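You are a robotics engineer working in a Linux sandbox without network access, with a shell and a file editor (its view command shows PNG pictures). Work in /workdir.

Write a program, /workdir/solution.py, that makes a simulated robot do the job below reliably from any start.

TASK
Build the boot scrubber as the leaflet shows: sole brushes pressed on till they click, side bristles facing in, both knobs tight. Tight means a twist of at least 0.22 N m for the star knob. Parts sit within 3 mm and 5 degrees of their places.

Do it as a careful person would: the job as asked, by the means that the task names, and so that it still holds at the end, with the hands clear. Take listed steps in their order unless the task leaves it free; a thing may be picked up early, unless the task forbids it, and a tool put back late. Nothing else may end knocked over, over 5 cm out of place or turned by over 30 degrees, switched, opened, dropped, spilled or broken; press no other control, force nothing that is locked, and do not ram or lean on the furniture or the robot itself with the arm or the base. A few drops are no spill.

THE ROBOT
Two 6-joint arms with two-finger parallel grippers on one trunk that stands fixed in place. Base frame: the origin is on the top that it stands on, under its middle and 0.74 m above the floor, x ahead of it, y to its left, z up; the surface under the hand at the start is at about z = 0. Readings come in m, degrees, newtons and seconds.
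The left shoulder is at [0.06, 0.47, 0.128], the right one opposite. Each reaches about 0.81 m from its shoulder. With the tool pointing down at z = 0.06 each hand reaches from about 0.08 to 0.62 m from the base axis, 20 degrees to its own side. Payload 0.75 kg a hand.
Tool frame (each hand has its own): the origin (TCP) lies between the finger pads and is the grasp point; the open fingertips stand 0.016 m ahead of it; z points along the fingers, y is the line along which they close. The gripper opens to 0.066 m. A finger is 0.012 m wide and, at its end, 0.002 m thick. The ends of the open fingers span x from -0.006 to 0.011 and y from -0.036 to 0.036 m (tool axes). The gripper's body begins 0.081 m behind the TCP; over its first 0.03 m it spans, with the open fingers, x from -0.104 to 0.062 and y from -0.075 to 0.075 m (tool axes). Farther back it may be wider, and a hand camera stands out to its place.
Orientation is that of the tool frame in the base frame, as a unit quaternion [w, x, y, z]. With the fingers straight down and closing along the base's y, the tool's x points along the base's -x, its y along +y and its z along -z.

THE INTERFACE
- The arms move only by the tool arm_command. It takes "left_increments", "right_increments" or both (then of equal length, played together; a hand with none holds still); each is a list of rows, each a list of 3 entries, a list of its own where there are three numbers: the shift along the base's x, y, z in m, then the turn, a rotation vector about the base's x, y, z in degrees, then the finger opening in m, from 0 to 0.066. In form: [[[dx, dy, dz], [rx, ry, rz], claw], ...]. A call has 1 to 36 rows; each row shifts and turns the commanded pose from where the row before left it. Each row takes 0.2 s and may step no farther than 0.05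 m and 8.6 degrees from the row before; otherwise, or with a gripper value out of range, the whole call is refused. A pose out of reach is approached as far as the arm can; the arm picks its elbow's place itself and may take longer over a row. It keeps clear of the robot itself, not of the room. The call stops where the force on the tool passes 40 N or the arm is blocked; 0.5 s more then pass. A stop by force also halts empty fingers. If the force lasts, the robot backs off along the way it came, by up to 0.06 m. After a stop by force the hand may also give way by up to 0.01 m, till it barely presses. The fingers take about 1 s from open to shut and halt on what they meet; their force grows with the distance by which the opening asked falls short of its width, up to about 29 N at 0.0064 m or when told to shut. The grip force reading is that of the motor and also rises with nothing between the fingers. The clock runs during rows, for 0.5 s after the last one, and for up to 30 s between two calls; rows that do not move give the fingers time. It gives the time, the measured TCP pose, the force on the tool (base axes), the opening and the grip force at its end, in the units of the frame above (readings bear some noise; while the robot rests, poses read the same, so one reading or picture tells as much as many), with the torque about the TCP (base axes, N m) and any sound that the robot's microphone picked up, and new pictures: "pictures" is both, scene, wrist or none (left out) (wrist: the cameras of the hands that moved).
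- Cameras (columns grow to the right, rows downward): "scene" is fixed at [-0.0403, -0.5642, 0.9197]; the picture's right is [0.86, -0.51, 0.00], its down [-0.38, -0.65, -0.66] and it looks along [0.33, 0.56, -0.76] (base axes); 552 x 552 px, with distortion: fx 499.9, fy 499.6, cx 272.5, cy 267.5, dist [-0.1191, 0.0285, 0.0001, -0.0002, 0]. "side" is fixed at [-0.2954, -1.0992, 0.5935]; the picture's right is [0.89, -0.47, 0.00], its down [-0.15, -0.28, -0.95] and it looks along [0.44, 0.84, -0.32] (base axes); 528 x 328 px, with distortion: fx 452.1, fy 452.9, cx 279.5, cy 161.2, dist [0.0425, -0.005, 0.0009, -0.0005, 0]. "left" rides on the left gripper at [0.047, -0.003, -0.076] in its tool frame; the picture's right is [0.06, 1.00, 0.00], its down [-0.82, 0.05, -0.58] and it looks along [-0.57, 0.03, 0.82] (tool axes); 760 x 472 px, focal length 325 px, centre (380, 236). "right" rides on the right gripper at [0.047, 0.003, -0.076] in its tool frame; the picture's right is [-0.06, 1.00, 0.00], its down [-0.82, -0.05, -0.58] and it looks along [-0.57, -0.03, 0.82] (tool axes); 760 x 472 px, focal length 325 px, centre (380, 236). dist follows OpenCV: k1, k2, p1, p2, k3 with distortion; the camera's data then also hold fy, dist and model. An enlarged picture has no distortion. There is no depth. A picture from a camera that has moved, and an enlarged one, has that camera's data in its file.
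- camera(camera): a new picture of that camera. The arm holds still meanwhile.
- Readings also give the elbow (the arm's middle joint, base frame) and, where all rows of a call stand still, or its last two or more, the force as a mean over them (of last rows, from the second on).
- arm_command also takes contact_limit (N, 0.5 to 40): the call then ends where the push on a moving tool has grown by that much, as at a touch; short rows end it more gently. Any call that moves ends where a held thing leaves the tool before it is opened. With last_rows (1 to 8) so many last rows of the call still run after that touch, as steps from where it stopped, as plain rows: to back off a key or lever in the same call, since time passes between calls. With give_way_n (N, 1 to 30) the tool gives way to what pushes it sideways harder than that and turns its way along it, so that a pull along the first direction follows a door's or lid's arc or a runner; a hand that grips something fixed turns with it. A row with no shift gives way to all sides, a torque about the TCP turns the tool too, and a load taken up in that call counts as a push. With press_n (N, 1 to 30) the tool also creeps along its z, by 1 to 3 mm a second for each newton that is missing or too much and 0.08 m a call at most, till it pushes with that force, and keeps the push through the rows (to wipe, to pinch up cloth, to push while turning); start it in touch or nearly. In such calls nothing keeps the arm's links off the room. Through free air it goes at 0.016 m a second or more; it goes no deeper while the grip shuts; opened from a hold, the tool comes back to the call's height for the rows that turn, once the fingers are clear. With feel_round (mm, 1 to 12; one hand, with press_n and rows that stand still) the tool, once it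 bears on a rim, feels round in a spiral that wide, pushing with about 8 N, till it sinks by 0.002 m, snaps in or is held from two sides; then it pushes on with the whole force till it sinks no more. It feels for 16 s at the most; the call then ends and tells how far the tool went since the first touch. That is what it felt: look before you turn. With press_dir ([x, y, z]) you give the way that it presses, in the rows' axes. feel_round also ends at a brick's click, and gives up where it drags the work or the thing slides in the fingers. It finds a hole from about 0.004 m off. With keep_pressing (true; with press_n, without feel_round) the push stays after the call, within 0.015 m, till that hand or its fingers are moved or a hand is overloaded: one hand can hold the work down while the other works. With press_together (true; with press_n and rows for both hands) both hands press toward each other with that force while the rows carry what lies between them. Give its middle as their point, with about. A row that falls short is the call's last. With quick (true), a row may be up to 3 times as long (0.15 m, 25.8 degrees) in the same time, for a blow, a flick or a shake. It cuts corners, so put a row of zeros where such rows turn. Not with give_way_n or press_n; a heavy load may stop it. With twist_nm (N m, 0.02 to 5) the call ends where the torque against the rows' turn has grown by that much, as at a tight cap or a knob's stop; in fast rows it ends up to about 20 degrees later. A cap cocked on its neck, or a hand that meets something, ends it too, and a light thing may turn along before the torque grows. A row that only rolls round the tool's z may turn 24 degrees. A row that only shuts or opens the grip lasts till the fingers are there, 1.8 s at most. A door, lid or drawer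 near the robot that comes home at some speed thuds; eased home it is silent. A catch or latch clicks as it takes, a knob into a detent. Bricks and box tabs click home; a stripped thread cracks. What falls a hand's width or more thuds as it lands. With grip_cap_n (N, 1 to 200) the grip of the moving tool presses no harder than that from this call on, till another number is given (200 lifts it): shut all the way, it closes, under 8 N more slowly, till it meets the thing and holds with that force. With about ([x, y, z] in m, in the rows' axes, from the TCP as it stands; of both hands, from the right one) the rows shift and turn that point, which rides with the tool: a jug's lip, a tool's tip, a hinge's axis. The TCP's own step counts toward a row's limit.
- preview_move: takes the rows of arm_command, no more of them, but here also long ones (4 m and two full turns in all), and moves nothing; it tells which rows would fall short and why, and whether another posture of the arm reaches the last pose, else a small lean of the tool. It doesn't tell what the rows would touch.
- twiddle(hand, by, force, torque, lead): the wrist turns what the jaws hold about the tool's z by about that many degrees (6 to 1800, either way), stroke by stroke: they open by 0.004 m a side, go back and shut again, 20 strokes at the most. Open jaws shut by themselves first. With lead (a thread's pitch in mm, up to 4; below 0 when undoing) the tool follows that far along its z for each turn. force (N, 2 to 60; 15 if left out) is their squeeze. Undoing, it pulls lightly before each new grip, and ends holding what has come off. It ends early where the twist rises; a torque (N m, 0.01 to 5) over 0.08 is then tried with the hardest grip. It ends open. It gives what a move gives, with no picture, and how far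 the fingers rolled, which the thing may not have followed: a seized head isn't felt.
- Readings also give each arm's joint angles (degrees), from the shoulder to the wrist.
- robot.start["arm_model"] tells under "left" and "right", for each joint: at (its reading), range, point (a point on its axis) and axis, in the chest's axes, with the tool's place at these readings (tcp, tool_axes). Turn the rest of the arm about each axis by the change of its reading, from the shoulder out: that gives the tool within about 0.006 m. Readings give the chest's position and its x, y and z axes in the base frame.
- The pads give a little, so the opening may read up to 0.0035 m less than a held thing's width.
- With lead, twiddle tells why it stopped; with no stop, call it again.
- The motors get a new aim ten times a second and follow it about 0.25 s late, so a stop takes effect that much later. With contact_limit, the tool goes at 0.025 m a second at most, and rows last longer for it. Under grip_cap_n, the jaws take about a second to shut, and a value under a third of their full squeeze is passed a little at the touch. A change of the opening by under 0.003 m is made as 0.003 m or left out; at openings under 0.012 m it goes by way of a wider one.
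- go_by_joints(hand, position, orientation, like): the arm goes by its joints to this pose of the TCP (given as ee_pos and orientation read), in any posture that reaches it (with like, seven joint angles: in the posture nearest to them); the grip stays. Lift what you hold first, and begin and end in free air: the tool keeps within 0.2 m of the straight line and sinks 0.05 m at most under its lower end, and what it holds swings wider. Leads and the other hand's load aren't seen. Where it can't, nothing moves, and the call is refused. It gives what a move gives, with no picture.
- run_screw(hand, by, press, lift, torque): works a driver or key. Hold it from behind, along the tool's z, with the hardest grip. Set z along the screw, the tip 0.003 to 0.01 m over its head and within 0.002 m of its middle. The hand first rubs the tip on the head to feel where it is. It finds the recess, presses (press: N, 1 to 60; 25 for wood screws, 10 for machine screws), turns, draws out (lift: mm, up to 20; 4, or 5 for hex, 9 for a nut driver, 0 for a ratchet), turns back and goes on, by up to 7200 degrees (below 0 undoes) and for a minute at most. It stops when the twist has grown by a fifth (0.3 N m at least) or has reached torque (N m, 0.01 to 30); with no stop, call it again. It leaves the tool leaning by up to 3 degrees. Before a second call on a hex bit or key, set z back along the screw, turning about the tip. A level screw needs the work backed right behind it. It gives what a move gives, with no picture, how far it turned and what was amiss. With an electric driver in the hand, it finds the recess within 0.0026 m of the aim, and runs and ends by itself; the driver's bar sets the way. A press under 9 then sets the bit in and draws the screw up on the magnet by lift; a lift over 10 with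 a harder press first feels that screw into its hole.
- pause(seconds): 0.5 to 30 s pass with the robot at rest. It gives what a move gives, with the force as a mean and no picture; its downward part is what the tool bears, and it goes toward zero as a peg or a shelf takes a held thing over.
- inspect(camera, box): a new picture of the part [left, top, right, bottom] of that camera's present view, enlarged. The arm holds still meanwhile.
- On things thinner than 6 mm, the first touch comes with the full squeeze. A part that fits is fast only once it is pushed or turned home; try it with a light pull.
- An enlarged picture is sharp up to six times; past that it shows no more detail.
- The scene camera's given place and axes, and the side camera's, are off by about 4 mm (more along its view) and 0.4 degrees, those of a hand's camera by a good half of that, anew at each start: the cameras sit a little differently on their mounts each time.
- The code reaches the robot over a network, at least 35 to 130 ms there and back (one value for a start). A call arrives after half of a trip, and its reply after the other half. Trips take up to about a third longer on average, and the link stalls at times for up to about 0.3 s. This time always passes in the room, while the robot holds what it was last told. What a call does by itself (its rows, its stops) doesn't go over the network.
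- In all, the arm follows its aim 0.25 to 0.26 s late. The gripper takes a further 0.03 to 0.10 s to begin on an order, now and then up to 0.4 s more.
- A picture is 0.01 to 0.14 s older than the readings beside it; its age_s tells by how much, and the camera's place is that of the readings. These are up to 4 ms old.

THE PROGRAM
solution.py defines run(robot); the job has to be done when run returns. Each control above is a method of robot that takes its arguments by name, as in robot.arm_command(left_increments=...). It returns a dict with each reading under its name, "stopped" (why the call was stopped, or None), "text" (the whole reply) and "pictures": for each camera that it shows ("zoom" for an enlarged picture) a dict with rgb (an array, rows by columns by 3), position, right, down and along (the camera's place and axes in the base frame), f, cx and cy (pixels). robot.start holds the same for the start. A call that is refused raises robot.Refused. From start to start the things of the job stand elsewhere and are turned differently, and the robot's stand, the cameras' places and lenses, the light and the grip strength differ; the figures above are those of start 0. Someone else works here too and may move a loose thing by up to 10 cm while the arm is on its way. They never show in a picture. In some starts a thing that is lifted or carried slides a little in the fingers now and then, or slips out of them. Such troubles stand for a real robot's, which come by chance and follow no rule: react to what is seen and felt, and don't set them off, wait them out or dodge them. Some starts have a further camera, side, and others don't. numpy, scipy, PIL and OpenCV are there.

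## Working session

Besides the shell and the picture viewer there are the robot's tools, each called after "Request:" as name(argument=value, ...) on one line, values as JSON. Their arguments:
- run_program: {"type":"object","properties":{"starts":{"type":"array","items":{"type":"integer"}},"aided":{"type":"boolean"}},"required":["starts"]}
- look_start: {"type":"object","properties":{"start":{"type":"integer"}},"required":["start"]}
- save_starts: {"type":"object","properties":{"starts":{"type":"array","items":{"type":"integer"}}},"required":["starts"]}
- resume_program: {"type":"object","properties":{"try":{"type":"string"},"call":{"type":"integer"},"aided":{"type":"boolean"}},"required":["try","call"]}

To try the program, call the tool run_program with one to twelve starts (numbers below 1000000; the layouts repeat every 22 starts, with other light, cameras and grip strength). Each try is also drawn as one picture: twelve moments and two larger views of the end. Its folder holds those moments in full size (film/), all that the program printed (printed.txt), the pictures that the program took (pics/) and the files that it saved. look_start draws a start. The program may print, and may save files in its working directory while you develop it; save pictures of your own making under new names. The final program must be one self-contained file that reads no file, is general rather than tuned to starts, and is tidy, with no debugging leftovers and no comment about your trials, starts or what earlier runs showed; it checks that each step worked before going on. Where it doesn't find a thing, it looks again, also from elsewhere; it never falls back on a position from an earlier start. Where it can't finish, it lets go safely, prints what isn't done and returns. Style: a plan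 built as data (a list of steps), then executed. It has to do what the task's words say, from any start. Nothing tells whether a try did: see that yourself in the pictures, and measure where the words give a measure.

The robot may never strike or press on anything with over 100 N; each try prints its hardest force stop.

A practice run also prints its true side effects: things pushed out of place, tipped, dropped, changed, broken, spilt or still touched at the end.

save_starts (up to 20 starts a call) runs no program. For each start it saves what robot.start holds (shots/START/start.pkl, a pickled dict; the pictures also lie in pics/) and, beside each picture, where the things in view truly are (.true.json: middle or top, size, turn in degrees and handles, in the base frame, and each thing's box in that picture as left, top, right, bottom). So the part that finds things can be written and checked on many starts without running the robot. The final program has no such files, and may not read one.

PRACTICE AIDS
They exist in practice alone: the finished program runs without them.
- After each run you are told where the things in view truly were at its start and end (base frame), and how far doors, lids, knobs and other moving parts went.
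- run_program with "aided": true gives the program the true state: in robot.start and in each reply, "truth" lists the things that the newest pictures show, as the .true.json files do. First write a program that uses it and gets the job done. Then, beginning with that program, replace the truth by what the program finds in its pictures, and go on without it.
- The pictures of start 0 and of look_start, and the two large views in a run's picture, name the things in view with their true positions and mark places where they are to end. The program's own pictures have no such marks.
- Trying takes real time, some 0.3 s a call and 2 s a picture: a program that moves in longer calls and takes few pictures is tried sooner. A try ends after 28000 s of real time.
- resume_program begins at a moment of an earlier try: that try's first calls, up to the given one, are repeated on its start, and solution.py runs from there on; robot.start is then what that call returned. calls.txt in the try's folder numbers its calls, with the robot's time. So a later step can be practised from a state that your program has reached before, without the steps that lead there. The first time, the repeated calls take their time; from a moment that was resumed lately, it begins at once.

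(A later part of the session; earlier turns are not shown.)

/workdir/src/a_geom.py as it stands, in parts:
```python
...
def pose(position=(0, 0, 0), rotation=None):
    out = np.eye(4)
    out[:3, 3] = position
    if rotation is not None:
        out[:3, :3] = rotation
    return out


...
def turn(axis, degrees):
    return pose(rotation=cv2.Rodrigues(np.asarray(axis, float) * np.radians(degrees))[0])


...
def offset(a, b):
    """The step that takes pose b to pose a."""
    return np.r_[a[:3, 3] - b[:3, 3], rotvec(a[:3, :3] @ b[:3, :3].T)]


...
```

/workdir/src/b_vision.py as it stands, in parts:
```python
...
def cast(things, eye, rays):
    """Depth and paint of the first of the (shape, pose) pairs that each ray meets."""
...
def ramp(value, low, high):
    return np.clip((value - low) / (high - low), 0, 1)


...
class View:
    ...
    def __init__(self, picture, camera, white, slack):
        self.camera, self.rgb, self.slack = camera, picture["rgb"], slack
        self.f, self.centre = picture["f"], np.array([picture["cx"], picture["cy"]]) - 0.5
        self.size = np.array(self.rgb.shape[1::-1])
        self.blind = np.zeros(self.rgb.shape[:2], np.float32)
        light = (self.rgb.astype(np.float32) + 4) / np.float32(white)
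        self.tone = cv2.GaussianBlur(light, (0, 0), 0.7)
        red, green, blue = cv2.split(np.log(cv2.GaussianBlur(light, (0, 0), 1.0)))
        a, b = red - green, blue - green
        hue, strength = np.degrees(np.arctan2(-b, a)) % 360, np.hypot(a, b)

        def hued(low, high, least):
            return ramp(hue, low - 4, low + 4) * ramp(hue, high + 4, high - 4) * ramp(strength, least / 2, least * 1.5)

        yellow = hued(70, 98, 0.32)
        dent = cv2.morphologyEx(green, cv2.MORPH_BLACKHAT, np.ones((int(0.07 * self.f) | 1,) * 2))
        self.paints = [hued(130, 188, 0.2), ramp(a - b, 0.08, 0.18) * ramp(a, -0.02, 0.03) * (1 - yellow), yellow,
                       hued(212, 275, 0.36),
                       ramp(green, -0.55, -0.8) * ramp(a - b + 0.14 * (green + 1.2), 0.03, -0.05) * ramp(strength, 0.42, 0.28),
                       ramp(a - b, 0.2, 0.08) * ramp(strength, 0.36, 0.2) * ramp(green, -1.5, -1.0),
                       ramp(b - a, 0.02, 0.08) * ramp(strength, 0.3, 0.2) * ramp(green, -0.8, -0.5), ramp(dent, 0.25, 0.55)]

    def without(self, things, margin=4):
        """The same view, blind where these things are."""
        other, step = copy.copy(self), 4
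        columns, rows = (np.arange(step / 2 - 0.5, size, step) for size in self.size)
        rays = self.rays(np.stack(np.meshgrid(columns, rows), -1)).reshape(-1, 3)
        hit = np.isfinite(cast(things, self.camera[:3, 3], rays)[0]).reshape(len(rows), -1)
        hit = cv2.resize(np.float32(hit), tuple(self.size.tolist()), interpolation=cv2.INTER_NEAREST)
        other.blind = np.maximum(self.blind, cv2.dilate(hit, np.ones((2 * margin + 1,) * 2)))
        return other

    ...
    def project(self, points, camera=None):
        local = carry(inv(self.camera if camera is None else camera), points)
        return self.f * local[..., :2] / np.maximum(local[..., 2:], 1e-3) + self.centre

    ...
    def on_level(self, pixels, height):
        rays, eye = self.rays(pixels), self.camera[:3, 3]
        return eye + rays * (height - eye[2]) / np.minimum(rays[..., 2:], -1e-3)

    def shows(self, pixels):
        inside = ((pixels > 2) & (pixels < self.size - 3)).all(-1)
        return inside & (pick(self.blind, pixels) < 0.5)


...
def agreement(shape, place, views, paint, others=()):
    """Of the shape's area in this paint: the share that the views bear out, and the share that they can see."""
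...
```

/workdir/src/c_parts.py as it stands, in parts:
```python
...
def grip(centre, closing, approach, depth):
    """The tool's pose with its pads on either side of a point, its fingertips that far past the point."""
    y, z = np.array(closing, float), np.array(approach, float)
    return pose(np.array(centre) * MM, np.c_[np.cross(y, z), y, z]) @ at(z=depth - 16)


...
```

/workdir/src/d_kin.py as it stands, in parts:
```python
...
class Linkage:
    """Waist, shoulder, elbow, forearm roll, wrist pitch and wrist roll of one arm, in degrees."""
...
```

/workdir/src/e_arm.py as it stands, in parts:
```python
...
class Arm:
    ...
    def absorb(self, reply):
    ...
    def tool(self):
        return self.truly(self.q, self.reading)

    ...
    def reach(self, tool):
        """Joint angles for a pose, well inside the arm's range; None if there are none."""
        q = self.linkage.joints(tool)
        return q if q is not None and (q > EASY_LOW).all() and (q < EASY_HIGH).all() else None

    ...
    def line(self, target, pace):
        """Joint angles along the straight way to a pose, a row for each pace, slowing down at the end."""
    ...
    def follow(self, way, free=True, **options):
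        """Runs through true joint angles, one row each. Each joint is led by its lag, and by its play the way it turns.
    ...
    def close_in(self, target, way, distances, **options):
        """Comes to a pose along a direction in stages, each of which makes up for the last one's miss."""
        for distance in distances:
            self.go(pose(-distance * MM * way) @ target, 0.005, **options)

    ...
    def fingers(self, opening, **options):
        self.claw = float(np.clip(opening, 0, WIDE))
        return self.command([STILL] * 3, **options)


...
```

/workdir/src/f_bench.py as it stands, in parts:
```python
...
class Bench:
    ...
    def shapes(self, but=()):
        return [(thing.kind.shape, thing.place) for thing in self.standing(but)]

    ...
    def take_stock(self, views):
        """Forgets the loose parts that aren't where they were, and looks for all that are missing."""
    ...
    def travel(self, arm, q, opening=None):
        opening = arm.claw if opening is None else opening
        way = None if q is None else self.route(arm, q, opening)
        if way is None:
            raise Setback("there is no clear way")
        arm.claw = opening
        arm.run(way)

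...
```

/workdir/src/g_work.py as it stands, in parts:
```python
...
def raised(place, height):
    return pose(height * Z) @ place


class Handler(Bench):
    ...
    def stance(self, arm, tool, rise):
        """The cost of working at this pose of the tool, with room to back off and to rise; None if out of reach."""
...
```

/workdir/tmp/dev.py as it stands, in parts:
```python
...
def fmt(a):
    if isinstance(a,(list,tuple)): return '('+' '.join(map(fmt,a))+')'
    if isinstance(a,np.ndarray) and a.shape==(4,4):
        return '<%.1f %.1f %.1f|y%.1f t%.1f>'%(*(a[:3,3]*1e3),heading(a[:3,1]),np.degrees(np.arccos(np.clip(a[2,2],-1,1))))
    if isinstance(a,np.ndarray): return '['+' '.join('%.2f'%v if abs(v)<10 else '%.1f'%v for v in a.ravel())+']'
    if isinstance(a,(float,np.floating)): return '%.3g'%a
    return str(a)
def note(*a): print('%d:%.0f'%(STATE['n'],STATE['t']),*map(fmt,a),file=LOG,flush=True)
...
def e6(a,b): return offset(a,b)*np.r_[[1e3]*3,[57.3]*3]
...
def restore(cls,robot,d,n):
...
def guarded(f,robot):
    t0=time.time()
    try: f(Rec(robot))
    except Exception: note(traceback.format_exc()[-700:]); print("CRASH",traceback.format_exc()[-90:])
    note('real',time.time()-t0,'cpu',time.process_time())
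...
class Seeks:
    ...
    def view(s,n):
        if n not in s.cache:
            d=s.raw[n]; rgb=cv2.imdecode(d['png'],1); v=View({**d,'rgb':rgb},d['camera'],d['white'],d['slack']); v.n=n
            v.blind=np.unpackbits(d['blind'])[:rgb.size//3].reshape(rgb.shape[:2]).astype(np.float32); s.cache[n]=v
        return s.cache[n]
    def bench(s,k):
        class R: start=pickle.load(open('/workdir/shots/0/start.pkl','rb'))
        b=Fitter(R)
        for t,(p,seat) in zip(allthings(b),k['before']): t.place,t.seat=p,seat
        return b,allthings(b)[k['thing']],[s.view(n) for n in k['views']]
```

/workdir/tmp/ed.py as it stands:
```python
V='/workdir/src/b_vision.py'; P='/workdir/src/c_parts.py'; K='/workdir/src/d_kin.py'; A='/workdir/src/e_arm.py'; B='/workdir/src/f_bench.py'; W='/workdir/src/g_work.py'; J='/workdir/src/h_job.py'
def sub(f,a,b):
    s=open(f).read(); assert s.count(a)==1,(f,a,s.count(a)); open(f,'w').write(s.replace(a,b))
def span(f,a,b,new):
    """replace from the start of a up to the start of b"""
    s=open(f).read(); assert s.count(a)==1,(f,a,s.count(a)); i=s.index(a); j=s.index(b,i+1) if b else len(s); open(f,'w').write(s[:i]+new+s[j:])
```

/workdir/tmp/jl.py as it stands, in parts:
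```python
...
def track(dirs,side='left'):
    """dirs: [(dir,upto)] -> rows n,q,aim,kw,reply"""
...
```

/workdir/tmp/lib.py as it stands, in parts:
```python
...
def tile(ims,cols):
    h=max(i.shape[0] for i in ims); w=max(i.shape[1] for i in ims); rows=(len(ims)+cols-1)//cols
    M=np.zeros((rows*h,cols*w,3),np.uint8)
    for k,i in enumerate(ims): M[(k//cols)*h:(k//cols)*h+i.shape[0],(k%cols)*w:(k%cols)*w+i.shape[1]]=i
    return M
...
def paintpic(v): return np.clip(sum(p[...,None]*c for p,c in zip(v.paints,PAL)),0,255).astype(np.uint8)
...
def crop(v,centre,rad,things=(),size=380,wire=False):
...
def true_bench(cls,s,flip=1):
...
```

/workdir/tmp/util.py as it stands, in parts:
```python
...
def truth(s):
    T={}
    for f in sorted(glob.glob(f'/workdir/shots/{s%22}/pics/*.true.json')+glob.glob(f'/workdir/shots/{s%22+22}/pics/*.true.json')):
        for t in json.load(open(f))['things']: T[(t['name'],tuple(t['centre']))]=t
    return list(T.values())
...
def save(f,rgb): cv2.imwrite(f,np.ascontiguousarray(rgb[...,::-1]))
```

```bash
cd /workdir; ls runs; ls runs/013_start14 | head -50; cat tmp/util.py | head -60; cat runs/013_start14/dbg.txt | grep -v cand | tail -40 | cut -c1-260
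```

```text
003_start2
004_start2
005_start2
006_start15
006_start17
006_start23
006_start3
006_start7
006_start9
007_start3
007_start9
008_start15
008_start3
008_start9
009_start0
009_start10
009_start17
009_start3
010_start10
010_start3
011_start3
012_start10
012_start3
013_start14
013_start5
calls.txt
dbg.txt
film
film.png
k046.pkl
k074.pkl
log.pkl
pics
printed.txt
s053_yello.jpg
s055_pre.jpg
s063_hover.jpg
s081_black.jpg
s083_pre.jpg
s102_black.jpg
s104_pre.jpg
seeks.pkl
solution.py
import json, cv2, numpy as np, glob, pickle
from scipy.spatial.transform import Rotation as Rot
from scipy.optimize import least_squares
np.set_printoptions(precision=4,suppress=True,linewidth=170)
def load(f):
    f=f[:-4] if f.endswith('.png') else f
    p=json.load(open(f+'.json'))
    for k in ('position','right','down','along','dist'):
        if k in p: p[k]=np.array(p[k],float)
    p['rgb']=cv2.imread(f+'.png')[...,::-1].copy()
    return p
def truth(s):
    T={}
    for f in sorted(glob.glob(f'/workdir/shots/{s%22}/pics/*.true.json')+glob.glob(f'/workdir/shots/{s%22+22}/pics/*.true.json')):
        for t in json.load(open(f))['things']: T[(t['name'],tuple(t['centre']))]=t
    return list(T.values())
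def camR(p): return np.stack([p['right'],p['down'],p['along']],1)
def save(f,rgb): cv2.imwrite(f,np.ascontiguousarray(rgb[...,::-1]))
83:200 pre <363.1 365.9 23.6|y-174.2 t92.3> (0.936 0.827 0.84) [1.41 -0.47 -0.84 -0.32 -0.20 -0.01]
86:206 at grip [-1.40 -0.84 0.11 -0.38 2.79 -7.41] [0.10 0.00 1.10]
87:207 shut 0.0443 0.045 [-0.60 -0.10 7.10] [1.08 -0.60 -1.07 0.01 0.17 0.07]
88:209 lifted 0.0443 [-0.60 1.00 -3.70]
92:219 set 2 [1.60 -1.36 2.11 -0.09 -0.27 -0.07] [1.80 -1.30 1.60]
93:220 set -2 [1.43 -1.46 -1.51 -0.00 -0.31 0.05] [1.00 -2.10 1.60]
94:221 set -5 [1.78 -1.57 -3.13 0.15 -0.18 -0.41] [1.00 -3.10 7.80]
102:239 seek black sole brush <319.7 373.9 27.2|y177.6 t83.5>
102:239 plan black sole brush 0 0
102:239 stage 0 0
102:239 stage 1 2270
102:239 plan black sole brush 140 5 (3.6 left <0.0 -36.0 41.0|y0.0 t180.0> <349.5 162.6 7.0|y-179.8 t0.0> 0.054 0.043)
102:239 plan black sole brush 140 6 (3.6 left <0.0 -36.0 41.0|y0.0 t180.0> <349.5 162.6 7.0|y-179.8 t0.0> 0.054 0.043)
102:239 plan black sole brush 140 5 (3.5 left <0.0 -36.0 41.0|y0.0 t180.0> <349.5 162.6 7.0|y-179.8 t0.0> 0.054 0.043)
102:239 plan black sole brush 140 4 (3.4 left <0.0 36.0 41.0|y180.0 t180.0> <349.5 162.6 7.0|y-179.8 t0.0> 0.054 0.043)
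102:239 plan black sole brush 140 4 (3.4 left <0.0 36.0 41.0|y180.0 t180.0> <349.5 162.6 7.0|y-179.8 t0.0> 0.054 0.043)
102:239 plan black sole brush 112 5 (3.5 left <0.0 -36.0 41.0|y0.0 t180.0> <349.5 162.6 7.0|y-179.8 t0.0> 0.054 0.043)
102:239 plan black sole brush 5235 6 (3.3 left <-18.0 0.0 22.5|y0.0 t90.0> <306.4 389.4 17.0|y-75.0 t32.0> 0.066 0.052)
104:257 pre <318.9 376.1 29.5|y179.4 t80.0> (0.729 0.532 0.334) [-0.80 2.14 2.28 3.53 -1.28 1.82]
107:262 at grip [-2.41 0.40 0.01 -3.25 2.04 0.68] [-0.10 -0.50 1.20]
108:264 shut 0.0313 0.045 [-0.10 0.60 8.00] [2.32 1.99 -0.24 0.31 0.12 -0.02]
108:264   File "/workdir/tmp/dev.py", line 79, in guarded
    try: f(Rec(robot))
         ~^^^^^^^^^^^^
  File "solution.py", line 6, in job
    keep(b,step=i); b.carry_out(s)
                    ~~~~~~~~~~~^^^
  File "/workdir/src/h_job.py", line 86, in carry_out
    move = self.fetch(thing, seat, step)
  File "/workdir/src/h_job.py", line 20, in fetch
    self.take(thing, move)
    ~~~~~~~~~^^^^^^^^^^^^^
  File "/workdir/src/g_work.py", line 196, in take
    self.check_grip(move)
    ~~~~~~~~~~~~~~~^^^^^^
  File "/workdir/src/g_work.py", line 205, in check_grip
    raise Setback(f"the {arm.load[0].kind.name} isn't held as it should be")
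lib.Setback: the black sole brush isn't held as it should be

108:264 real 247 cpu 54.1
```

View /workdir/start0/pics/000_scene.png

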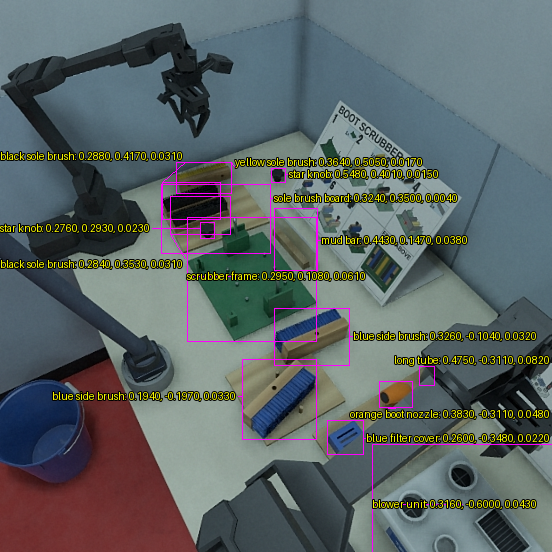

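```bash
cd /workdir; cat > tmp/lay2.py <<'E'
import sys; sys.path.insert(0,'/workdir/tmp')
from util import *
ab={'scrubber frame':'F','yellow sole brush':'Y','black sole brush':'K','blue side brush':'S','star knob':'o','mud bar':'B'}
for s in range(22):
    T=truth(s); print(s,' '.join('%s(%d,%d,%d y%d%s)'%(ab[t['name']],*(np.array(t['centre'])*1e3),t['yaw'],' t%d'%t['tilt'] if t.get('tilt',0)>3 else '') for n in ab for t in T if t['name']==n))
E
python tmp/lay2.py; cat shots/0/pics/000_scene.true.json | head -c 1500
```

```text
0 F(295,108,61 y-92) Y(364,505,17 y84 t92) K(284,353,31 y-94) K(288,417,31 y-94) S(326,-104,32 y-91 t5) S(194,-197,33 y106) o(276,293,23 y-114) o(548,401,15 y140) B(443,147,38 y-89)
1 F(310,108,61 y-86) Y(288,285,31 y-90) K(234,342,25 y-85 t92) K(290,430,25 y-103 t92) S(307,-105,33 y-88) S(213,-187,32 y91 t6) o(613,391,15 y-70) o(265,513,15 y86) B(477,151,38 y-85)
2 F(318,105,61 y-92) Y(250,276,31 y-90) K(524,440,17 y87 t92) K(231,363,25 y122 t92) S(186,-106,33 y-83) S(197,-193,33 y-83) o(299,507,15 y-51) o(410,301,23 y-153) B(469,143,38 y-88)
3 F(279,106,61 y-88) Y(317,287,31 y-92) K(326,371,25 y-113 t92) K(361,497,21 y89 t92) S(338,-109,33 y-78) S(356,-195,33 y-78) o(506,386,16 y-92 t65) o(474,335,23 y-16) B(466,134,38 y-74)
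4 F(271,124,61 y-90) Y(290,291,31 y-90) K(241,366,25 y-91 t92) K(288,501,21 y108 t92) S(316,-100,33 y-83) S(326,-187,33 y-83) o(546,396,15 y73) o(450,496,15 y-155) B(441,79,38 y-83)
5 F(280,112,61 y-89) Y(290,291,31 y-90) K(290,355,31 y-90) K(276,447,24 y103 t86) S(266,-102,33 y-100) S(251,-189,33 y-100) o(404,413,23 y113) o(499,492,15 y-62) B(478,145,38 y-93)
6 F(254,112,61 y-19) Y(246,300,31 y-93) K(249,364,31 y-93) K(294,479,22 y87 t93) S(421,-107,32 y86 t6) S(307,-187,33 y-99) o(560,380,15 y-39) o(462,216,15 y74) B(483,63,38 y-93)
7 F(216,93,61 y180) Y(492,344,17 y177 t92) K(472,492,17 y105 t92) K(244,386,25 y73 t92) S(292,-100,33 y58) S(232,-186,33 y-111) o(360,347,23 y-72) o(293,285,23 y-149) B(433,9,38 y-79)
8 F(302,108,61 y-89) Y(471,411,21 y0 t102) K(332,299,25 y104 t92) K(289,487,21 y118 t89) S(407,-126,33 y-91) S(309,-216,32 y87 t6) o(412,525,15 y75) o(477,170,15 y-102) B(477,44,38 y-105)
9 F(213,99,61 y-9) Y(290,291,31 y-90) K(290,355,31 y-90) K(338,478,22 y64 t92) S(368,-80,33 y-98) S(219,-198,33 y64) o(183,489,15 y16) o(494,307,15 y131) B(452,75,38 y-60)
10 F(276,116,61 y-93) Y(290,291,31 y-90) K(290,355,31 y-90) K(314,480,22 y62 t89) S(447,-144,25 y-25) S(172,-158,32 y122 t6) o(502,379,15 y-153 t180) o(421,512,15 y67) B(481,74,38 y-88)
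11 F(278,113,61 y-96) Y(300,336,25 y-86 t92) K(256,450,25 y152 t92) K(487,483,24 y50 t97) S(399,-145,30 y102 t4) S(171,-175,33 y85) o(447,250,15 y-168) o(456,404,23 y-173) B(443,99,38 y-98)
12 F(213,124,61 y4) Y(181,287,25 y-88 t92) K(362,503,17 y84 t92) K(297,351,25 y-172 t92) S(296,-94,33 y-87) S(300,-182,33 y-87) o(417,210,15 y-43) o(512,359,15 y170) B(417,74,38 y-88)
13 F(241,103,61 y-178) Y(272,264,31 y-89) K(351,328,25 y81 t92) K(280,487,17 y-63 t92) S(345,-88,33 y-88) S(319,-196,33 y-90) o(512,342,15 y9) o(397,406,23 y-7) B(441,121,38 y-87)
14 F(324,114,61 y-90) Y(295,312,31 y-78) K(351,389,25 y96 t92) K(298,484,23 y94 t97) S(157,-129,33 y56) S(346,-205,32 y116 t6) o(483,422,15 y-1) o(471,337,15 y-58) B(473,95,38 y-87)
15 F(269,97,61 y0) Y(513,424,17 y-31 t92) K(288,494,17 y-113 t92) K(255,389,31 y-87) S(394,-90,33 y-89) S(395,-178,33 y-89) o(199,322,23 y-144) o(490,284,15 y-69) B(451,108,38 y-78)
16 F(273,129,61 y-178) Y(287,358,25 y-34 t92) K(520,489,17 y-87 t92) K(441,375,25 y-90 t92) S(332,-69,33 y-91) S(141,-93,32 y77 t6) o(427,309,23 y-113) o(493,311,15 y169) B(472,53,38 y-71)
17 F(271,109,61 y90) Y(308,511,17 y101 t92) K(326,334,25 y113 t92) K(295,410,31 y-85) S(459,-119,25 y159) S(257,-203,33 y-77) o(501,429,15 y92 t180) o(493,287,15 y88) B(448,128,38 y-90)
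18 F(231,118,61 y-3) Y(260,276,31 y-88) K(179,328,25 y-91 t92) K(390,336,25 y-171 t92) S(184,-65,33 y90) S(467,-216,25 y90) o(201,492,15 y-60) o(437,491,15 y-124) B(424,12,38 y-105)
19 F(260,136,61 y-178) Y(518,495,17 y96 t92) K(290,355,31 y-90) K(269,446,23 y91 t109) S(408,-143,25 y-19) S(204,-173,33 y-59) o(468,255,15 y77) o(538,343,15 y-55) B(448,97,38 y-75)
20 F(292,118,61 y-90) Y(268,291,31 y-86) K(263,355,31 y-86) K(278,485,21 y94 t93) S(295,-146,33 y154) S(126,-196,32 y-74 t6) o(471,465,15 y-83 t180) o(465,213,15 y-1) B(453,68,38 y-100)
21 F(246,139,61 y-175) Y(442,487,22 y108 t92) K(290,355,31 y-90) K(302,517,17 y106 t92) S(280,-76,33 y-76) S(302,-162,33 y-76) o(523,440,15 y54) o(488,289,15 y-147) B(444,106,38 y-92)
{"time_s": 0.0, "things": [{"name": "scrubber frame", "centre": [0.295, 0.108, 0.061], "size": [0.26, 0.21, 0.122], "yaw": -92.0, "tilt": 0, "foot_top_z": [0.0, 0.122], "box": [187, 217, 316, 341]}, {"name": "mud bar", "centre": [0.443, 0.147, 0.038], "size": [0.18, 0.005, 0.06], "yaw": -89.0, "tilt": 0, "foot_top_z": [0.008, 0.068], "box": [274, 208, 317, 270]}, {"name": "blue side brush", "centre": [0.326, -0.104, 0.032], "size": [0.054, 0.15, 0.05], "yaw": -91.0, "tilt": 5, "foot_top_z": [0.0, 0.064], "box": [274, 308, 349, 365]}, {"name": "blue side brush", "centre": [0.194, -0.197, 0.033], "size": [0.054, 0.15, 0.05], "yaw": 106.0, "tilt": 0, "foot_top_z": [0.008, 0.058], "box": [242, 359, 316, 439]}, {"name": "black sole brush", "centre": [0.284, 0.353, 0.031], "size": [0.034, 0.15, 0.045], "yaw": -94.0, "tilt": 0, "foot_top_z": [0.008, 0.053], "box": [170, 196, 230, 234]}, {"name": "yellow sole brush", "centre": [0.364, 0.505, 0.017], "size": [0.034, 0.15, 0.045], "yaw": 84.0, "tilt": 92, "foot_top_z": [-0.001, 0.035], "box": [176, 162, 231, 193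]}, {"name": "black sole brush", "centre": [0.288, 0.417, 0.031], "size": [0.034, 0.15, 0.045], "yaw": -94.0, "tilt": 0, "foot_top_z": [0.008, 0.053], "box": [162, 182, 220, 219]}, {"name": "star knob", "centre": [0.276, 0.293, 0.023], "size": [0.04, 0.036, 0.029], "yaw": -114.0, "tilt": 0, "foot_top_z": [0.008, 0.037], "box": [200, 222, 214, 238]}, {"name": "star knob", "centre": [0.548, 0.401, 0.015], "size": [0.04, 0.036, 0.0
```

```bash
cd /workdir; cat > tmp/t30.py <<'E'
import sys; sys.path.insert(0,'/workdir/tmp')
from dev import *
import matplotlib; matplotlib.use('Agg'); import matplotlib.pyplot as plt
E
python -c "import matplotlib" ; cat > tmp/t30.py <<'E'
import sys; sys.path.insert(0,'/workdir/tmp')
from dev import *
ims=[]
for d,s in (('013_start5',5),('013_start14',14)):
    S=Seeks(d); k=[k for k in S.seeks if k['thing']==3][0]; print(k['views'], list(S.raw))
    for n in k['views']:
        v=S.view(n)
        p=np.array([.33,.38,.02])
        if v.shows(v.project(p)):
            im=crop(v,p,.17,size=380); 
            vv=copy.copy(v); vv.rgb=paintpic(v); ims+= [im,crop(vv,p,.17,size=380)]
save('tmp/a.jpg',tile(ims,4))
E
python tmp/t30.py
```

```text
[36, 38, 40, 43, 45, 47, 48] [1, 2, 4, 6, 8, 10, 12, 18, 20, 22, 25, 27, 29, 34, 36, 38, 40, 43, 45, 47, 48, 49, 50, 51, 53, 55, 57, 64, 65, 79, 80, 81, 83, 85, 88, 102, 104, 106, 120, 122, 124, 131, 132, 144, 145, 146, 148, 150, 152]
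[34, 36, 38, 41, 43, 45, 46] [1, 2, 4, 6, 8, 10, 16, 18, 20, 23, 25, 27, 32, 34, 36, 38, 41, 43, 45, 46, 47, 48, 49, 51, 53, 55, 62, 63, 75, 76, 77, 79, 81, 83, 99, 102, 104]Traceback (most recent call last):
  File "<string>", line 1, in <module>
    import matplotlib
ModuleNotFoundError: No module named 'matplotlib'
```

View /workdir/tmp/a.jpg

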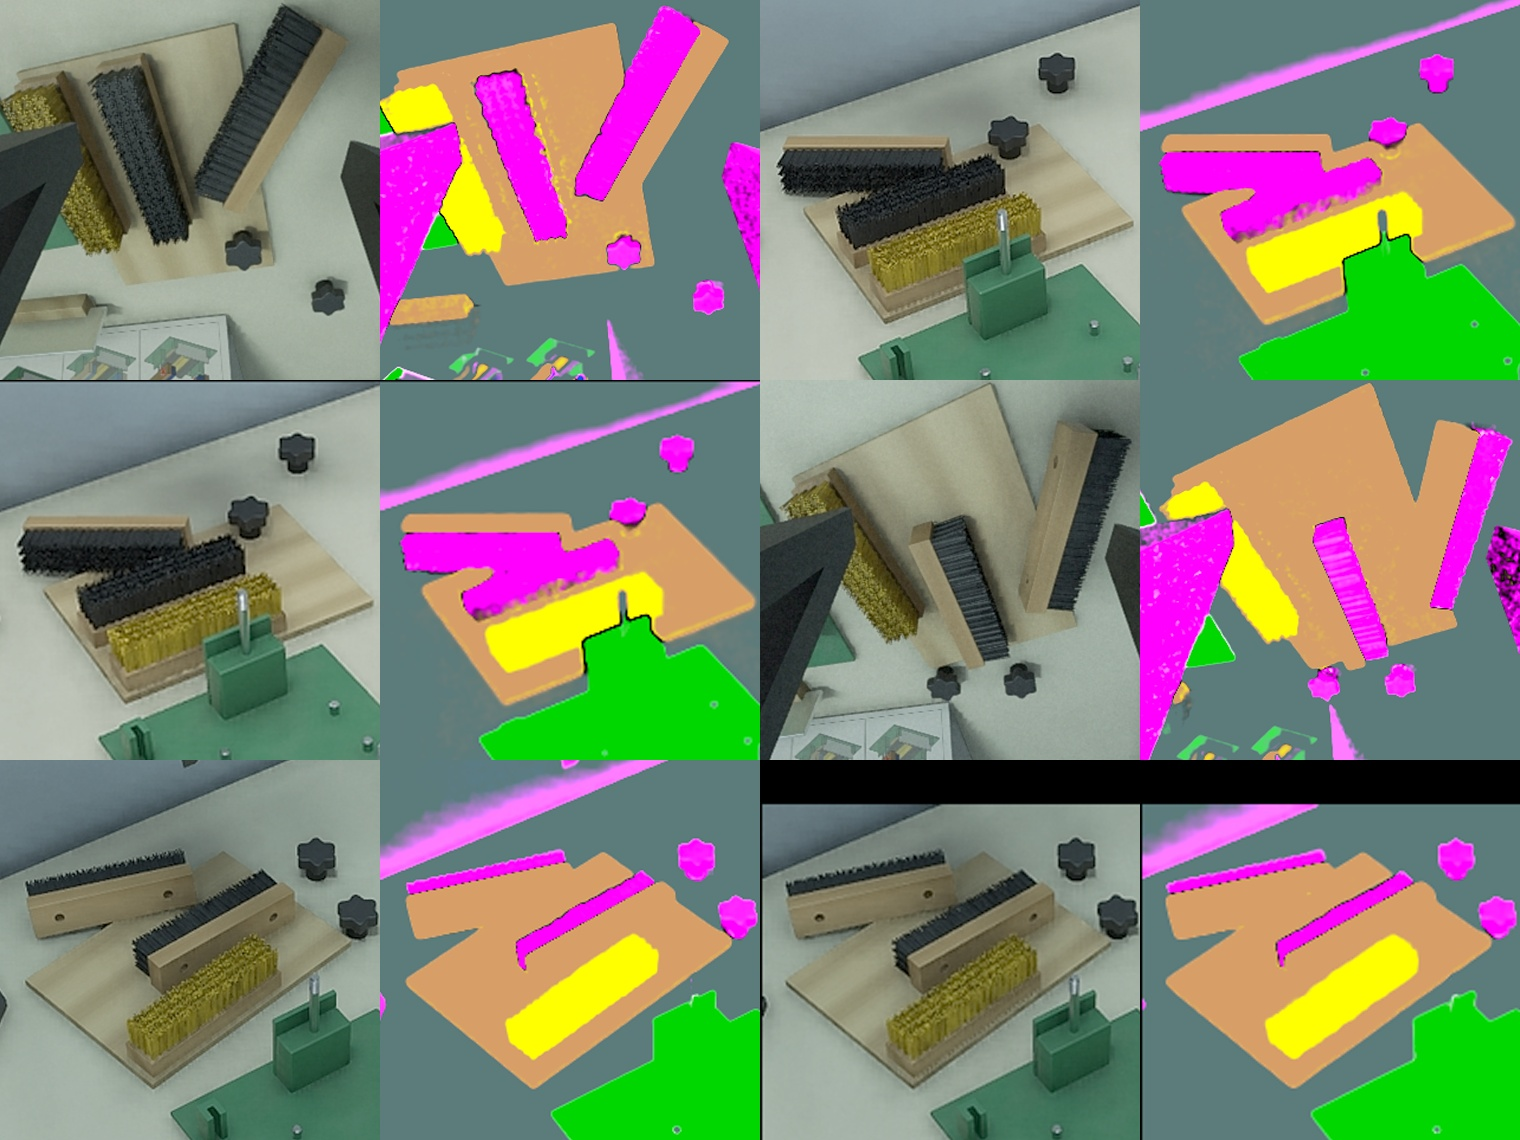

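```bash
cd /workdir; cat > tmp/t31.py <<'E'
import sys; sys.path.insert(0,'/workdir/tmp')
from dev import *
data={}
def feats(v):
    light=(v.rgb.astype(np.float32)+4)/np.float32(v.white)
    r,g,b=cv2.split(np.log(cv2.GaussianBlur(light,(0,0),1.0))); return g,r-g,b-g
def add(v,things,tag):
    H,W=v.rgb.shape[:2]; st=2
    px=np.stack(np.meshgrid(np.arange(0,W,st),np.arange(0,H,st)),-1)
    rays=v.rays(px).reshape(-1,3); d,p=cast(things,v.camera[:3,3],rays); p=p.reshape(px.shape[:2])
    g,a,b=[x[::st,::st] for x in feats(v)]; ok=v.blind[::st,::st]<.5
    P=v.on_level(px,0); ok&=(P[...,0]>.1)&(P[...,0]<.6)&(P[...,1]>-.25)&(P[...,1]<.57)
    for lab in (BLACK,WOOD,NOTHING,YELLOW,BLUE):
        m=cv2.erode(np.uint8(p==lab),np.ones((5,5) if lab!=NOTHING else (15,15)))>0
        data.setdefault((tag,lab),[]).append(np.c_[g[m&ok],(a-b)[m&ok],np.hypot(a,b)[m&ok]])
for d,s in (('013_start5',5),('013_start14',14)):
    S=Seeks(d)
    # things as found at close range are unknown; use truth with flips by best agreement
    k=[k for k in S.seeks if k['thing']==3][0]; V=[S.view(n) for n in k['views']]
    b=true_bench(Fitter,s)
    for t in b.parts:
        if t.place is not None and 'sole' in t.kind.name and abs(t.place[2,2])<.5:
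            alt=pose(t.middle)@turn(Z,180)@pose(-t.middle)@t.place
            t.place=max((t.place,alt),key=lambda p:agreement(t.kind.shape,p,V,t.kind.paint)[0])
    b.board.place=None
    for v in V: add(v,b.shapes(),'s' if v.slack[0]==.3 else 'h')
ims=[]
for tag in 'hs':
  for lab in (BLACK,WOOD,NOTHING):
    x=np.vstack(data[tag,lab]); h=np.histogram2d(x[:,0],x[:,1],bins=(70,60),range=((-3.2,.3),(-.6,1.2)))[0]
    im=np.uint8(np.clip(np.log1p(h)/np.log1p(h.max())*255,0,255))[::-1]; im=cv2.applyColorMap(cv2.resize(im,None,fx=6,fy=6,interpolation=0),cv2.COLORMAP_VIRIDIS)[...,::-1].copy()
    for g in (-3,-2.5,-2,-1.5,-1,-.5,0): y=int((.3-g)/3.5*420); cv2.line(im,(0,y),(360,y),(120,120,120)); cv2.putText(im,str(g),(0,y),0,.4,(255,255,255))
    for w in (0,.5,1): xx=int((w+.6)/1.8*360); cv2.line(im,(xx,0),(xx,420),(120,120,120))
    cv2.putText(im,f'{tag} {lab}',(280,20),0,.6,(255,255,255)); ims.append(im)
save('tmp/a.jpg',tile(ims,3))
E
python tmp/t31.py
```

```text
(no output)
```

View /workdir/tmp/a.jpg

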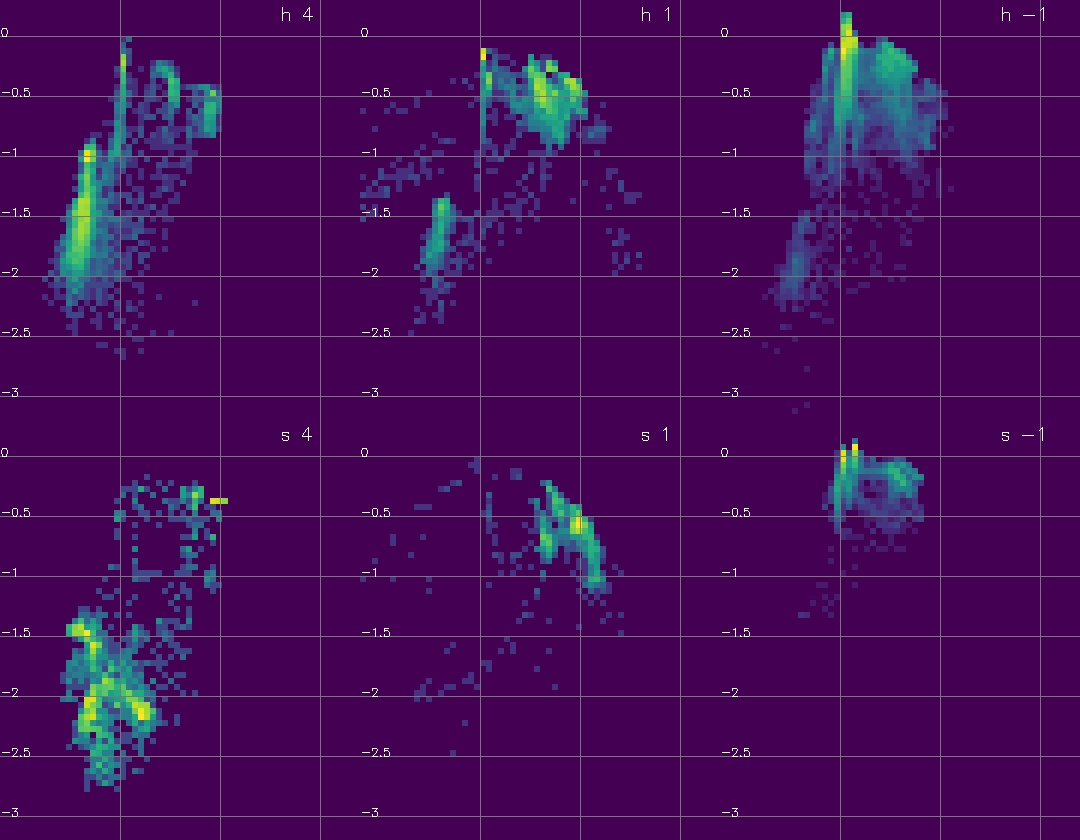

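```bash
cd /workdir; cat > tmp/e1.py <<'E'
import sys; sys.path.insert(0,'/workdir/tmp')
from ed import *
span(V,'        yellow = hued(70, 98, 0.32)','    def without','''        black = ramp(green, -0.6, -0.85) * ramp(a - b + 0.42 * (green + 0.85), 0.04, -0.04) * ramp(strength, 0.46, 0.32)
        yellow = hued(70, 98, 0.32) * (1 - black)
        wood = ramp(a - b, 0.08, 0.18) * ramp(a, -0.02, 0.03) * (1 - yellow) * (1 - black)
        steel = ramp(a - b, 0.2, 0.08) * ramp(strength, 0.36, 0.2) * ramp(green, -1.5, -1.0)
        shine = ramp(b - a, 0.02, 0.08) * ramp(strength, 0.3, 0.2) * ramp(green, -0.8, -0.5)
        dent = cv2.morphologyEx(green, cv2.MORPH_BLACKHAT, np.ones((int(0.07 * self.f) | 1,) * 2))
        self.paints = [hued(130, 188, 0.2), wood, yellow, hued(212, 275, 0.36), black, steel, shine, ramp(dent, 0.25, 0.55)]

''')
E
python tmp/e1.py; cat > tmp/t32.py <<'E'
import sys; sys.path.insert(0,'/workdir/tmp')
from dev import *
import dev
verbose='-v' in sys.argv
def tr(s,th):
    T=[t for t in truth(s) if th.kind.name in t['name']]
    if not T or th.place is None: return ''
    t=min(T,key=lambda t:np.linalg.norm(t['centre']-th.middle)); e=(th.middle-t['centre'])*1e3
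    return 'err %s tilt %s'%(fmt(e),t.get('tilt'))
for d in [a for a in sys.argv[1:] if 'start' in a]:
    S=Seeks(d); s=int(d.split('start')[1]); k=[k for k in S.seeks if k['thing']==3][0]
    b,th,Vs=S.bench(k); lib.note=note if verbose else (lambda *a:None)
    t0=time.time(); b.take_stock(Vs); print(d,'%.1fs'%(time.time()-t0))
    for t in b.parts+[b.board]: print('  ',t.kind.name,fmt(t.place),tr(s,t))
E
python tmp/t32.py 013_start5 013_start14
```

```text
013_start5 21.4s
   yellow sole brush <292.9 294.0 7.1|y179.5 t1.0> err [2.48 3.00 -1.36] tilt 0
   side brush <268.9 -115.4 31.0|y169.7 t0.5> err [5.71 1.88 -2.14] tilt 0
   side brush <252.9 -203.2 32.4|y169.8 t0.4> err [4.64 1.10 -0.71] tilt 0
   black sole brush <291.4 466.5 22.2|y-37.7 t86.7> err [1.56 1.81 -0.45] tilt 86
   black sole brush <292.2 356.7 7.0|y-179.7 t0.1> err [2.23 1.66 -1.52] tilt 0
   star knob <502.6 497.8 -3.6|y88.2 t0.6> err [3.51 5.72 -4.54] tilt 0
   star knob <406.0 417.0 6.1|y142.4 t0.9> err [1.81 4.03 -2.86] tilt 0
   mud bar <480.6 149.2 6.8|y-2.2 t0.8> err [3.01 4.21 -1.21] tilt 0
   board None 
013_start14 23.1s
   yellow sole brush <303.5 311.0 6.7|y-168.5 t0.1> err [8.44 -0.95 -1.80] tilt 0
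   side brush <172.4 -116.6 33.3|y-34.6 t2.8> err [6.61 -0.33 -0.42] tilt 0
   side brush <345.6 -192.2 31.6|y25.6 t6.2> err [6.26 -1.25 -1.16] tilt 6
   black sole brush <361.9 365.3 24.5|y-174.1 t92.6> err [8.64 -1.31 -1.51] tilt 92
   black sole brush <298.8 463.0 23.7|y160.5 t97.3> err [8.41 -0.07 -2.10] tilt 97
   star knob <492.3 421.2 -2.9|y88.6 t0.4> err [9.41 -0.76 -3.87] tilt 0
   star knob <480.0 336.4 -2.3|y92.3 t1.2> err [9.14 -0.87 -3.28] tilt 0
   mud bar <479.2 92.9 7.8|y2.9 t0.9> err [6.64 -2.08 -0.23] tilt 0
   board <329.0 382.9 -0.0|y-168.8 t0.5> err [7.03 -0.08 -0.03] tilt 0
```

```bash
cd /workdir; cat tmp/jl.py; grep -v cand runs/013_start5/dbg.txt | grep -E "lower|felt|press|!|over" | cut -c1-250 | head -30
```

```text
import sys; sys.path.insert(0,'/workdir/tmp')
from dev import *
def track(dirs,side='left'):
    """dirs: [(dir,upto)] -> rows n,q,aim,kw,reply"""
    out=[]; arm=None; n=0
    for d,upto in dirs:
        L=read_log('/workdir/runs/'+d)
        if arm is None:
            r=Replay('/workdir/runs/'+d); arm=Arm(r,side); cmd=arm.reading.copy(); aim=arm.q.copy()
        for name,kw,r in L[1:]:
            if upto and n>=upto: break
            n+=1
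            if name in('camera','inspect') or side+'_ee_pos' not in r: continue
            arm.absorb(r); rows=kw.get(side+'_increments')
            if not rows: continue
            for s,t,c in rows:
                cmd=nudged(cmd,np.r_[s,np.radians(t)]); a=arm.linkage.joints(cmd,aim); aim=aim if a is None else a
            if r['stopped'] or 'press_n' in kw: cmd=arm.reading.copy(); aim=arm.q.copy()
            out.append((n,arm.q.copy(),aim.copy(),kw,r))
    return out
if __name__=='__main__':
    o=track([(a.split(':')[0],int(a.split(':')[1])) for a in sys.argv[3:]])
    for p,(n,q,aim,kw,r) in zip(o,o[1:]):
        if int(sys.argv[1])<=n<=int(sys.argv[2]):
            f=lambda v:' '.join('%6.2f'%x for x in v[:5])
            print(n,'%2d'%len(kw['left_increments']),'daim',f(aim-p[2]),'| dq',f(q-p[1]),'| defl',f(aim-q),'F%.0f'%r['left_ft_force'][2])
68:172 over [1.08 0.42 15.7 0.01 -0.17 -0.15]
69:173 lower 5 [1.05 0.28 9.28 -0.09 -0.19 0.01] [0.00 3.20 10.6] 0.0311
70:178    ! arm_command stopped in row 3 (left hand): it sank and bears again, or is held from two sides; the commanded pose is now the measured one the left tool went since the first touch: [-0.0008, 0.0, -0.0096] | heard: snap | stopped in row 3 (l
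70:178 felt [0.13 0.41 -0.30 -1.07 -0.74 0.12] [0.10 -0.20 -1.20] 0.0313
71:180 lower 0 [0.28 0.17 -0.18 -0.52 -0.36 0.09] [-4.40 7.10 -5.00] 0.0313
72:182 press 14 [1.01 0.26 -1.73 -0.71 -0.83 0.11] [-7.50 12.6 10.0] (snap)
73:184 press 24 [3.40 0.42 -7.07 -1.02 -1.44 0.17] [-8.50 16.9 20.8] (snap)
76:189    ! arm_command None heard: pop (heard)
135:340 over [0.33 -0.02 16.0 -0.14 0.15 0.04]
136:341 lower 5 [0.20 0.40 5.92 -0.11 0.12 -0.01] [1.00 -2.10 1.00] 0.0311
137:343 lower 0 [0.45 -0.15 1.54 -0.10 0.11 0.02] [-0.20 1.40 6.20] 0.0311
138:345 press 14 [0.77 -0.20 0.72 -0.20 -0.13 0.03] [-2.20 3.60 11.2] ()
139:347 press 24 [0.90 -0.46 0.01 -0.41 -0.37 0.05] [-5.90 5.80 21.2] ()
158:416    ! arm_command stopped in row 5 (left hand): the held thing left the tool; the commanded pose is now the measured one heard: thud | stopped in row 5 (left hand): the held thing left the tool; the commanded pose is now the measured one (hear
```

```bash
cd /workdir; cat > tmp/t33.py <<'E'
from jl import *
def jac(L,q):
    t=L.tool(q); return np.stack([offset(L.tool(q+d*1e-3),t)/np.radians(1e-3) for d in np.eye(6)],1)
for d in ('013_start5','013_start14','012_start3'):
    o=track([(d,0)]); L=Linkage([.06,.47,.128])
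    D=[];T=[]
    for i,(n,q,aim,kw,r) in enumerate(o):
        if r['stopped'] or 'press_n' in kw: break
        W=np.r_[r['left_ft_force'],r['left_moment']]; T.append(-jac(L,q).T@W); D.append(aim-q)
    D=np.array(D);T=np.array(T)
    print(d,len(D))
    for j in range(6):
        p=np.polyfit(D[:,j],T[:,j],1); print('  j',j,'K %.3f Nm/deg  c %.3f  rms %.3f  sd(defl) %.2f corr %.2f'%(*p,np.std(T[:,j]-np.polyval(p,D[:,j])),D[:,j].std(),np.corrcoef(D[:,j],T[:,j])[0,1]))
E
cd tmp; python t33.py
```

```text
013_start5 28
  j 0 K 0.421 Nm/deg  c -0.009  rms 0.207  sd(defl) 0.25 corr 0.46
  j 1 K 0.201 Nm/deg  c 0.236  rms 0.783  sd(defl) 0.85 corr 0.21
  j 2 K 1.076 Nm/deg  c -0.173  rms 0.586  sd(defl) 0.60 corr 0.74
  j 3 K 0.017 Nm/deg  c 0.002  rms 0.121  sd(defl) 0.52 corr 0.07
  j 4 K -0.125 Nm/deg  c -0.157  rms 0.495  sd(defl) 0.79 corr -0.20
  j 5 K -0.008 Nm/deg  c -0.002  rms 0.019  sd(defl) 0.41 corr -0.17
013_start14 29
  j 0 K 0.179 Nm/deg  c 0.004  rms 0.227  sd(defl) 0.27 corr 0.21
  j 1 K 0.257 Nm/deg  c 0.422  rms 1.129  sd(defl) 0.89 corr 0.20
  j 2 K 1.536 Nm/deg  c 0.105  rms 0.754  sd(defl) 0.54 corr 0.74
  j 3 K 0.048 Nm/deg  c -0.017  rms 0.126  sd(defl) 0.49 corr 0.18
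  j 4 K -0.422 Nm/deg  c -0.236  rms 0.576  sd(defl) 0.46 corr -0.32
  j 5 K 0.003 Nm/deg  c 0.007  rms 0.025  sd(defl) 0.35 corr 0.05
012_start3 70
  j 0 K 0.025 Nm/deg  c 0.013  rms 0.198  sd(defl) 0.35 corr 0.04
  j 1 K 0.124 Nm/deg  c 0.223  rms 0.349  sd(defl) 0.90 corr 0.30
  j 2 K 0.781 Nm/deg  c 0.120  rms 0.637  sd(defl) 0.56 corr 0.56
  j 3 K 0.020 Nm/deg  c 0.007  rms 0.104  sd(defl) 0.62 corr 0.12
  j 4 K -0.112 Nm/deg  c -0.056  rms 0.430  sd(defl) 0.66 corr -0.17
  j 5 K 0.005 Nm/deg  c 0.001  rms 0.022  sd(defl) 0.45 corr 0.09
```

```bash
cd /workdir; cat > solution.py <<'E'
import sys; sys.path.insert(0,'/workdir/tmp')
from dev import *
def job(robot):
    b,m=restore(Fitter,robot,'013_start14',74)
    for a in b.arms.values(): a.absorb(robot.start)
    arm=b.left; th=b.parts[0]
    for y in (0,45,-45):
        tools=[th.place@grip((0,y,SOLE_TOP),s*X,-Z,0) for s in (1,-1)]
        tool=min(tools,key=lambda t:b.stance(arm,t,.05) or 99)
        b.travel(arm,arm.reach(raised(tool,.03)),0.0); arm.fingers(0)
        arm.close_in(tool,-Z,(15,7))
        for h in (2,-1,-4,-6,-8,-10,-12,-14):
            arm.sounds.clear()
            r=arm.follow(arm.line(raised(tool,h*MM),.005),free=False)
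            note('push',y,h,e6(arm.tool,tool),arm.force,arm.sounds,r['stopped'])
            if r['stopped'] or arm.force[2]>33: break
        arm.go(raised(tool,.03),.01)
def run(robot): guarded(job,robot)
E
grep KEPT runs/013_start14/dbg.txt; grep -E "lower|felt|press|!|over" runs/013_start14/dbg.txt | cut -c1-150 | head
```

```text
46:105 KEPT 0
74:178 KEPT 1
66:163 over [0.03 0.09 15.3 -0.15 0.05 0.33]
67:164 lower 5 [-0.61 -0.40 4.68 -0.15 -0.07 -0.13] [-0.30 -0.40 1.30] 0.0313
68:165 lower 0 [-0.51 -0.50 3.18 -0.15 -0.07 -0.13] [-1.90 2.30 14.2] 0.0313
69:168 press 14 [-0.52 -0.51 3.19 -0.15 -0.18 -0.13] [-1.80 2.00 15.8] ()
70:170 press 24 [-0.53 -0.70 2.08 -0.60 -0.54 -0.24] [-4.50 5.70 23.8] ()
```

Request:
resume_program(try="013_start14", call=74)

```text
start 14: the program ran to its end; ended at 238 s after 39 calls; force stops 0; side effects: none; picture: runs/014_start14/film.png
truly, at the start (base frame, m): scrubber frame middle [0.324, 0.114, 0.061], turned -90.0 degrees; mud bar middle [0.473, 0.095, 0.038], turned -87.0 degrees; blue side brush middle [0.157, -0.129, 0.033], turned 56.0 degrees; blue side brush middle [0.346, -0.205, 0.032], turned 116.0 degrees; black sole brush middle [0.351, 0.389, 0.025], turned 96.0 degrees; yellow sole brush middle [0.295, 0.312, 0.031], turned -78.0 degrees; black sole brush middle [0.298, 0.484, 0.023], turned 94.0 degrees; star knob middle [0.483, 0.422, 0.015], turned -1.0 degrees; star knob middle [0.471, 0.337, 0.015], turned -58.0 degrees; sole brush board middle [0.322, 0.383, 0.004], turned -78.0 degrees; yellow glove cap middle [0.4, -0.385, 0.036], turned -90.0 degrees; blower unit middle [0.316, -0.6, 0.043], turned -90.0 degrees; blue filter cover middle [0.26, -0.348, 0.022], turned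 -90.0 degrees; orange boot nozzle middle [0.383, -0.311, 0.048], turned -90.0 degrees; short tube middle [0.475, -0.385, 0.052], turned -90.0 degrees; long tube middle [0.475, -0.311, 0.082], turned -90.0 degrees
truly, at the end (base frame, m): scrubber frame middle [0.324, 0.114, 0.061], turned -90.0 degrees; mud bar middle [0.473, 0.095, 0.038], turned -87.0 degrees; blue side brush middle [0.157, -0.129, 0.033], turned 56.0 degrees; blue side brush middle [0.346, -0.205, 0.032], turned 116.0 degrees; black sole brush middle [0.351, 0.389, 0.025], turned 96.0 degrees; yellow sole brush middle [0.342, 0.114, 0.032], turned -89.0 degrees; black sole brush middle [0.298, 0.484, 0.023], turned 94.0 degrees; star knob middle [0.483, 0.422, 0.015], turned -1.0 degrees; star knob middle [0.471, 0.337, 0.015], turned -58.0 degrees; bar holder middle [0.473, 0.095, 0.011], turned -87.0 degrees; leaflet middle [0.62, 0.118, 0.133], turned -90.0 degrees; sole brush board middle [0.322, 0.383, 0.004], turned -78.0 degrees; blower unit middle [0.316, -0.6, 0.043], turned -90.0 degrees; side brush board middle [0.245, -0.146, 0.015], turned -88.0 degrees; yellow glove cap middle [0.4, -0.385, 0.036], turned -90.0 degrees; blue filter cover middle [0.26, -0.348, 0.022], turned -90.0 degrees
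```

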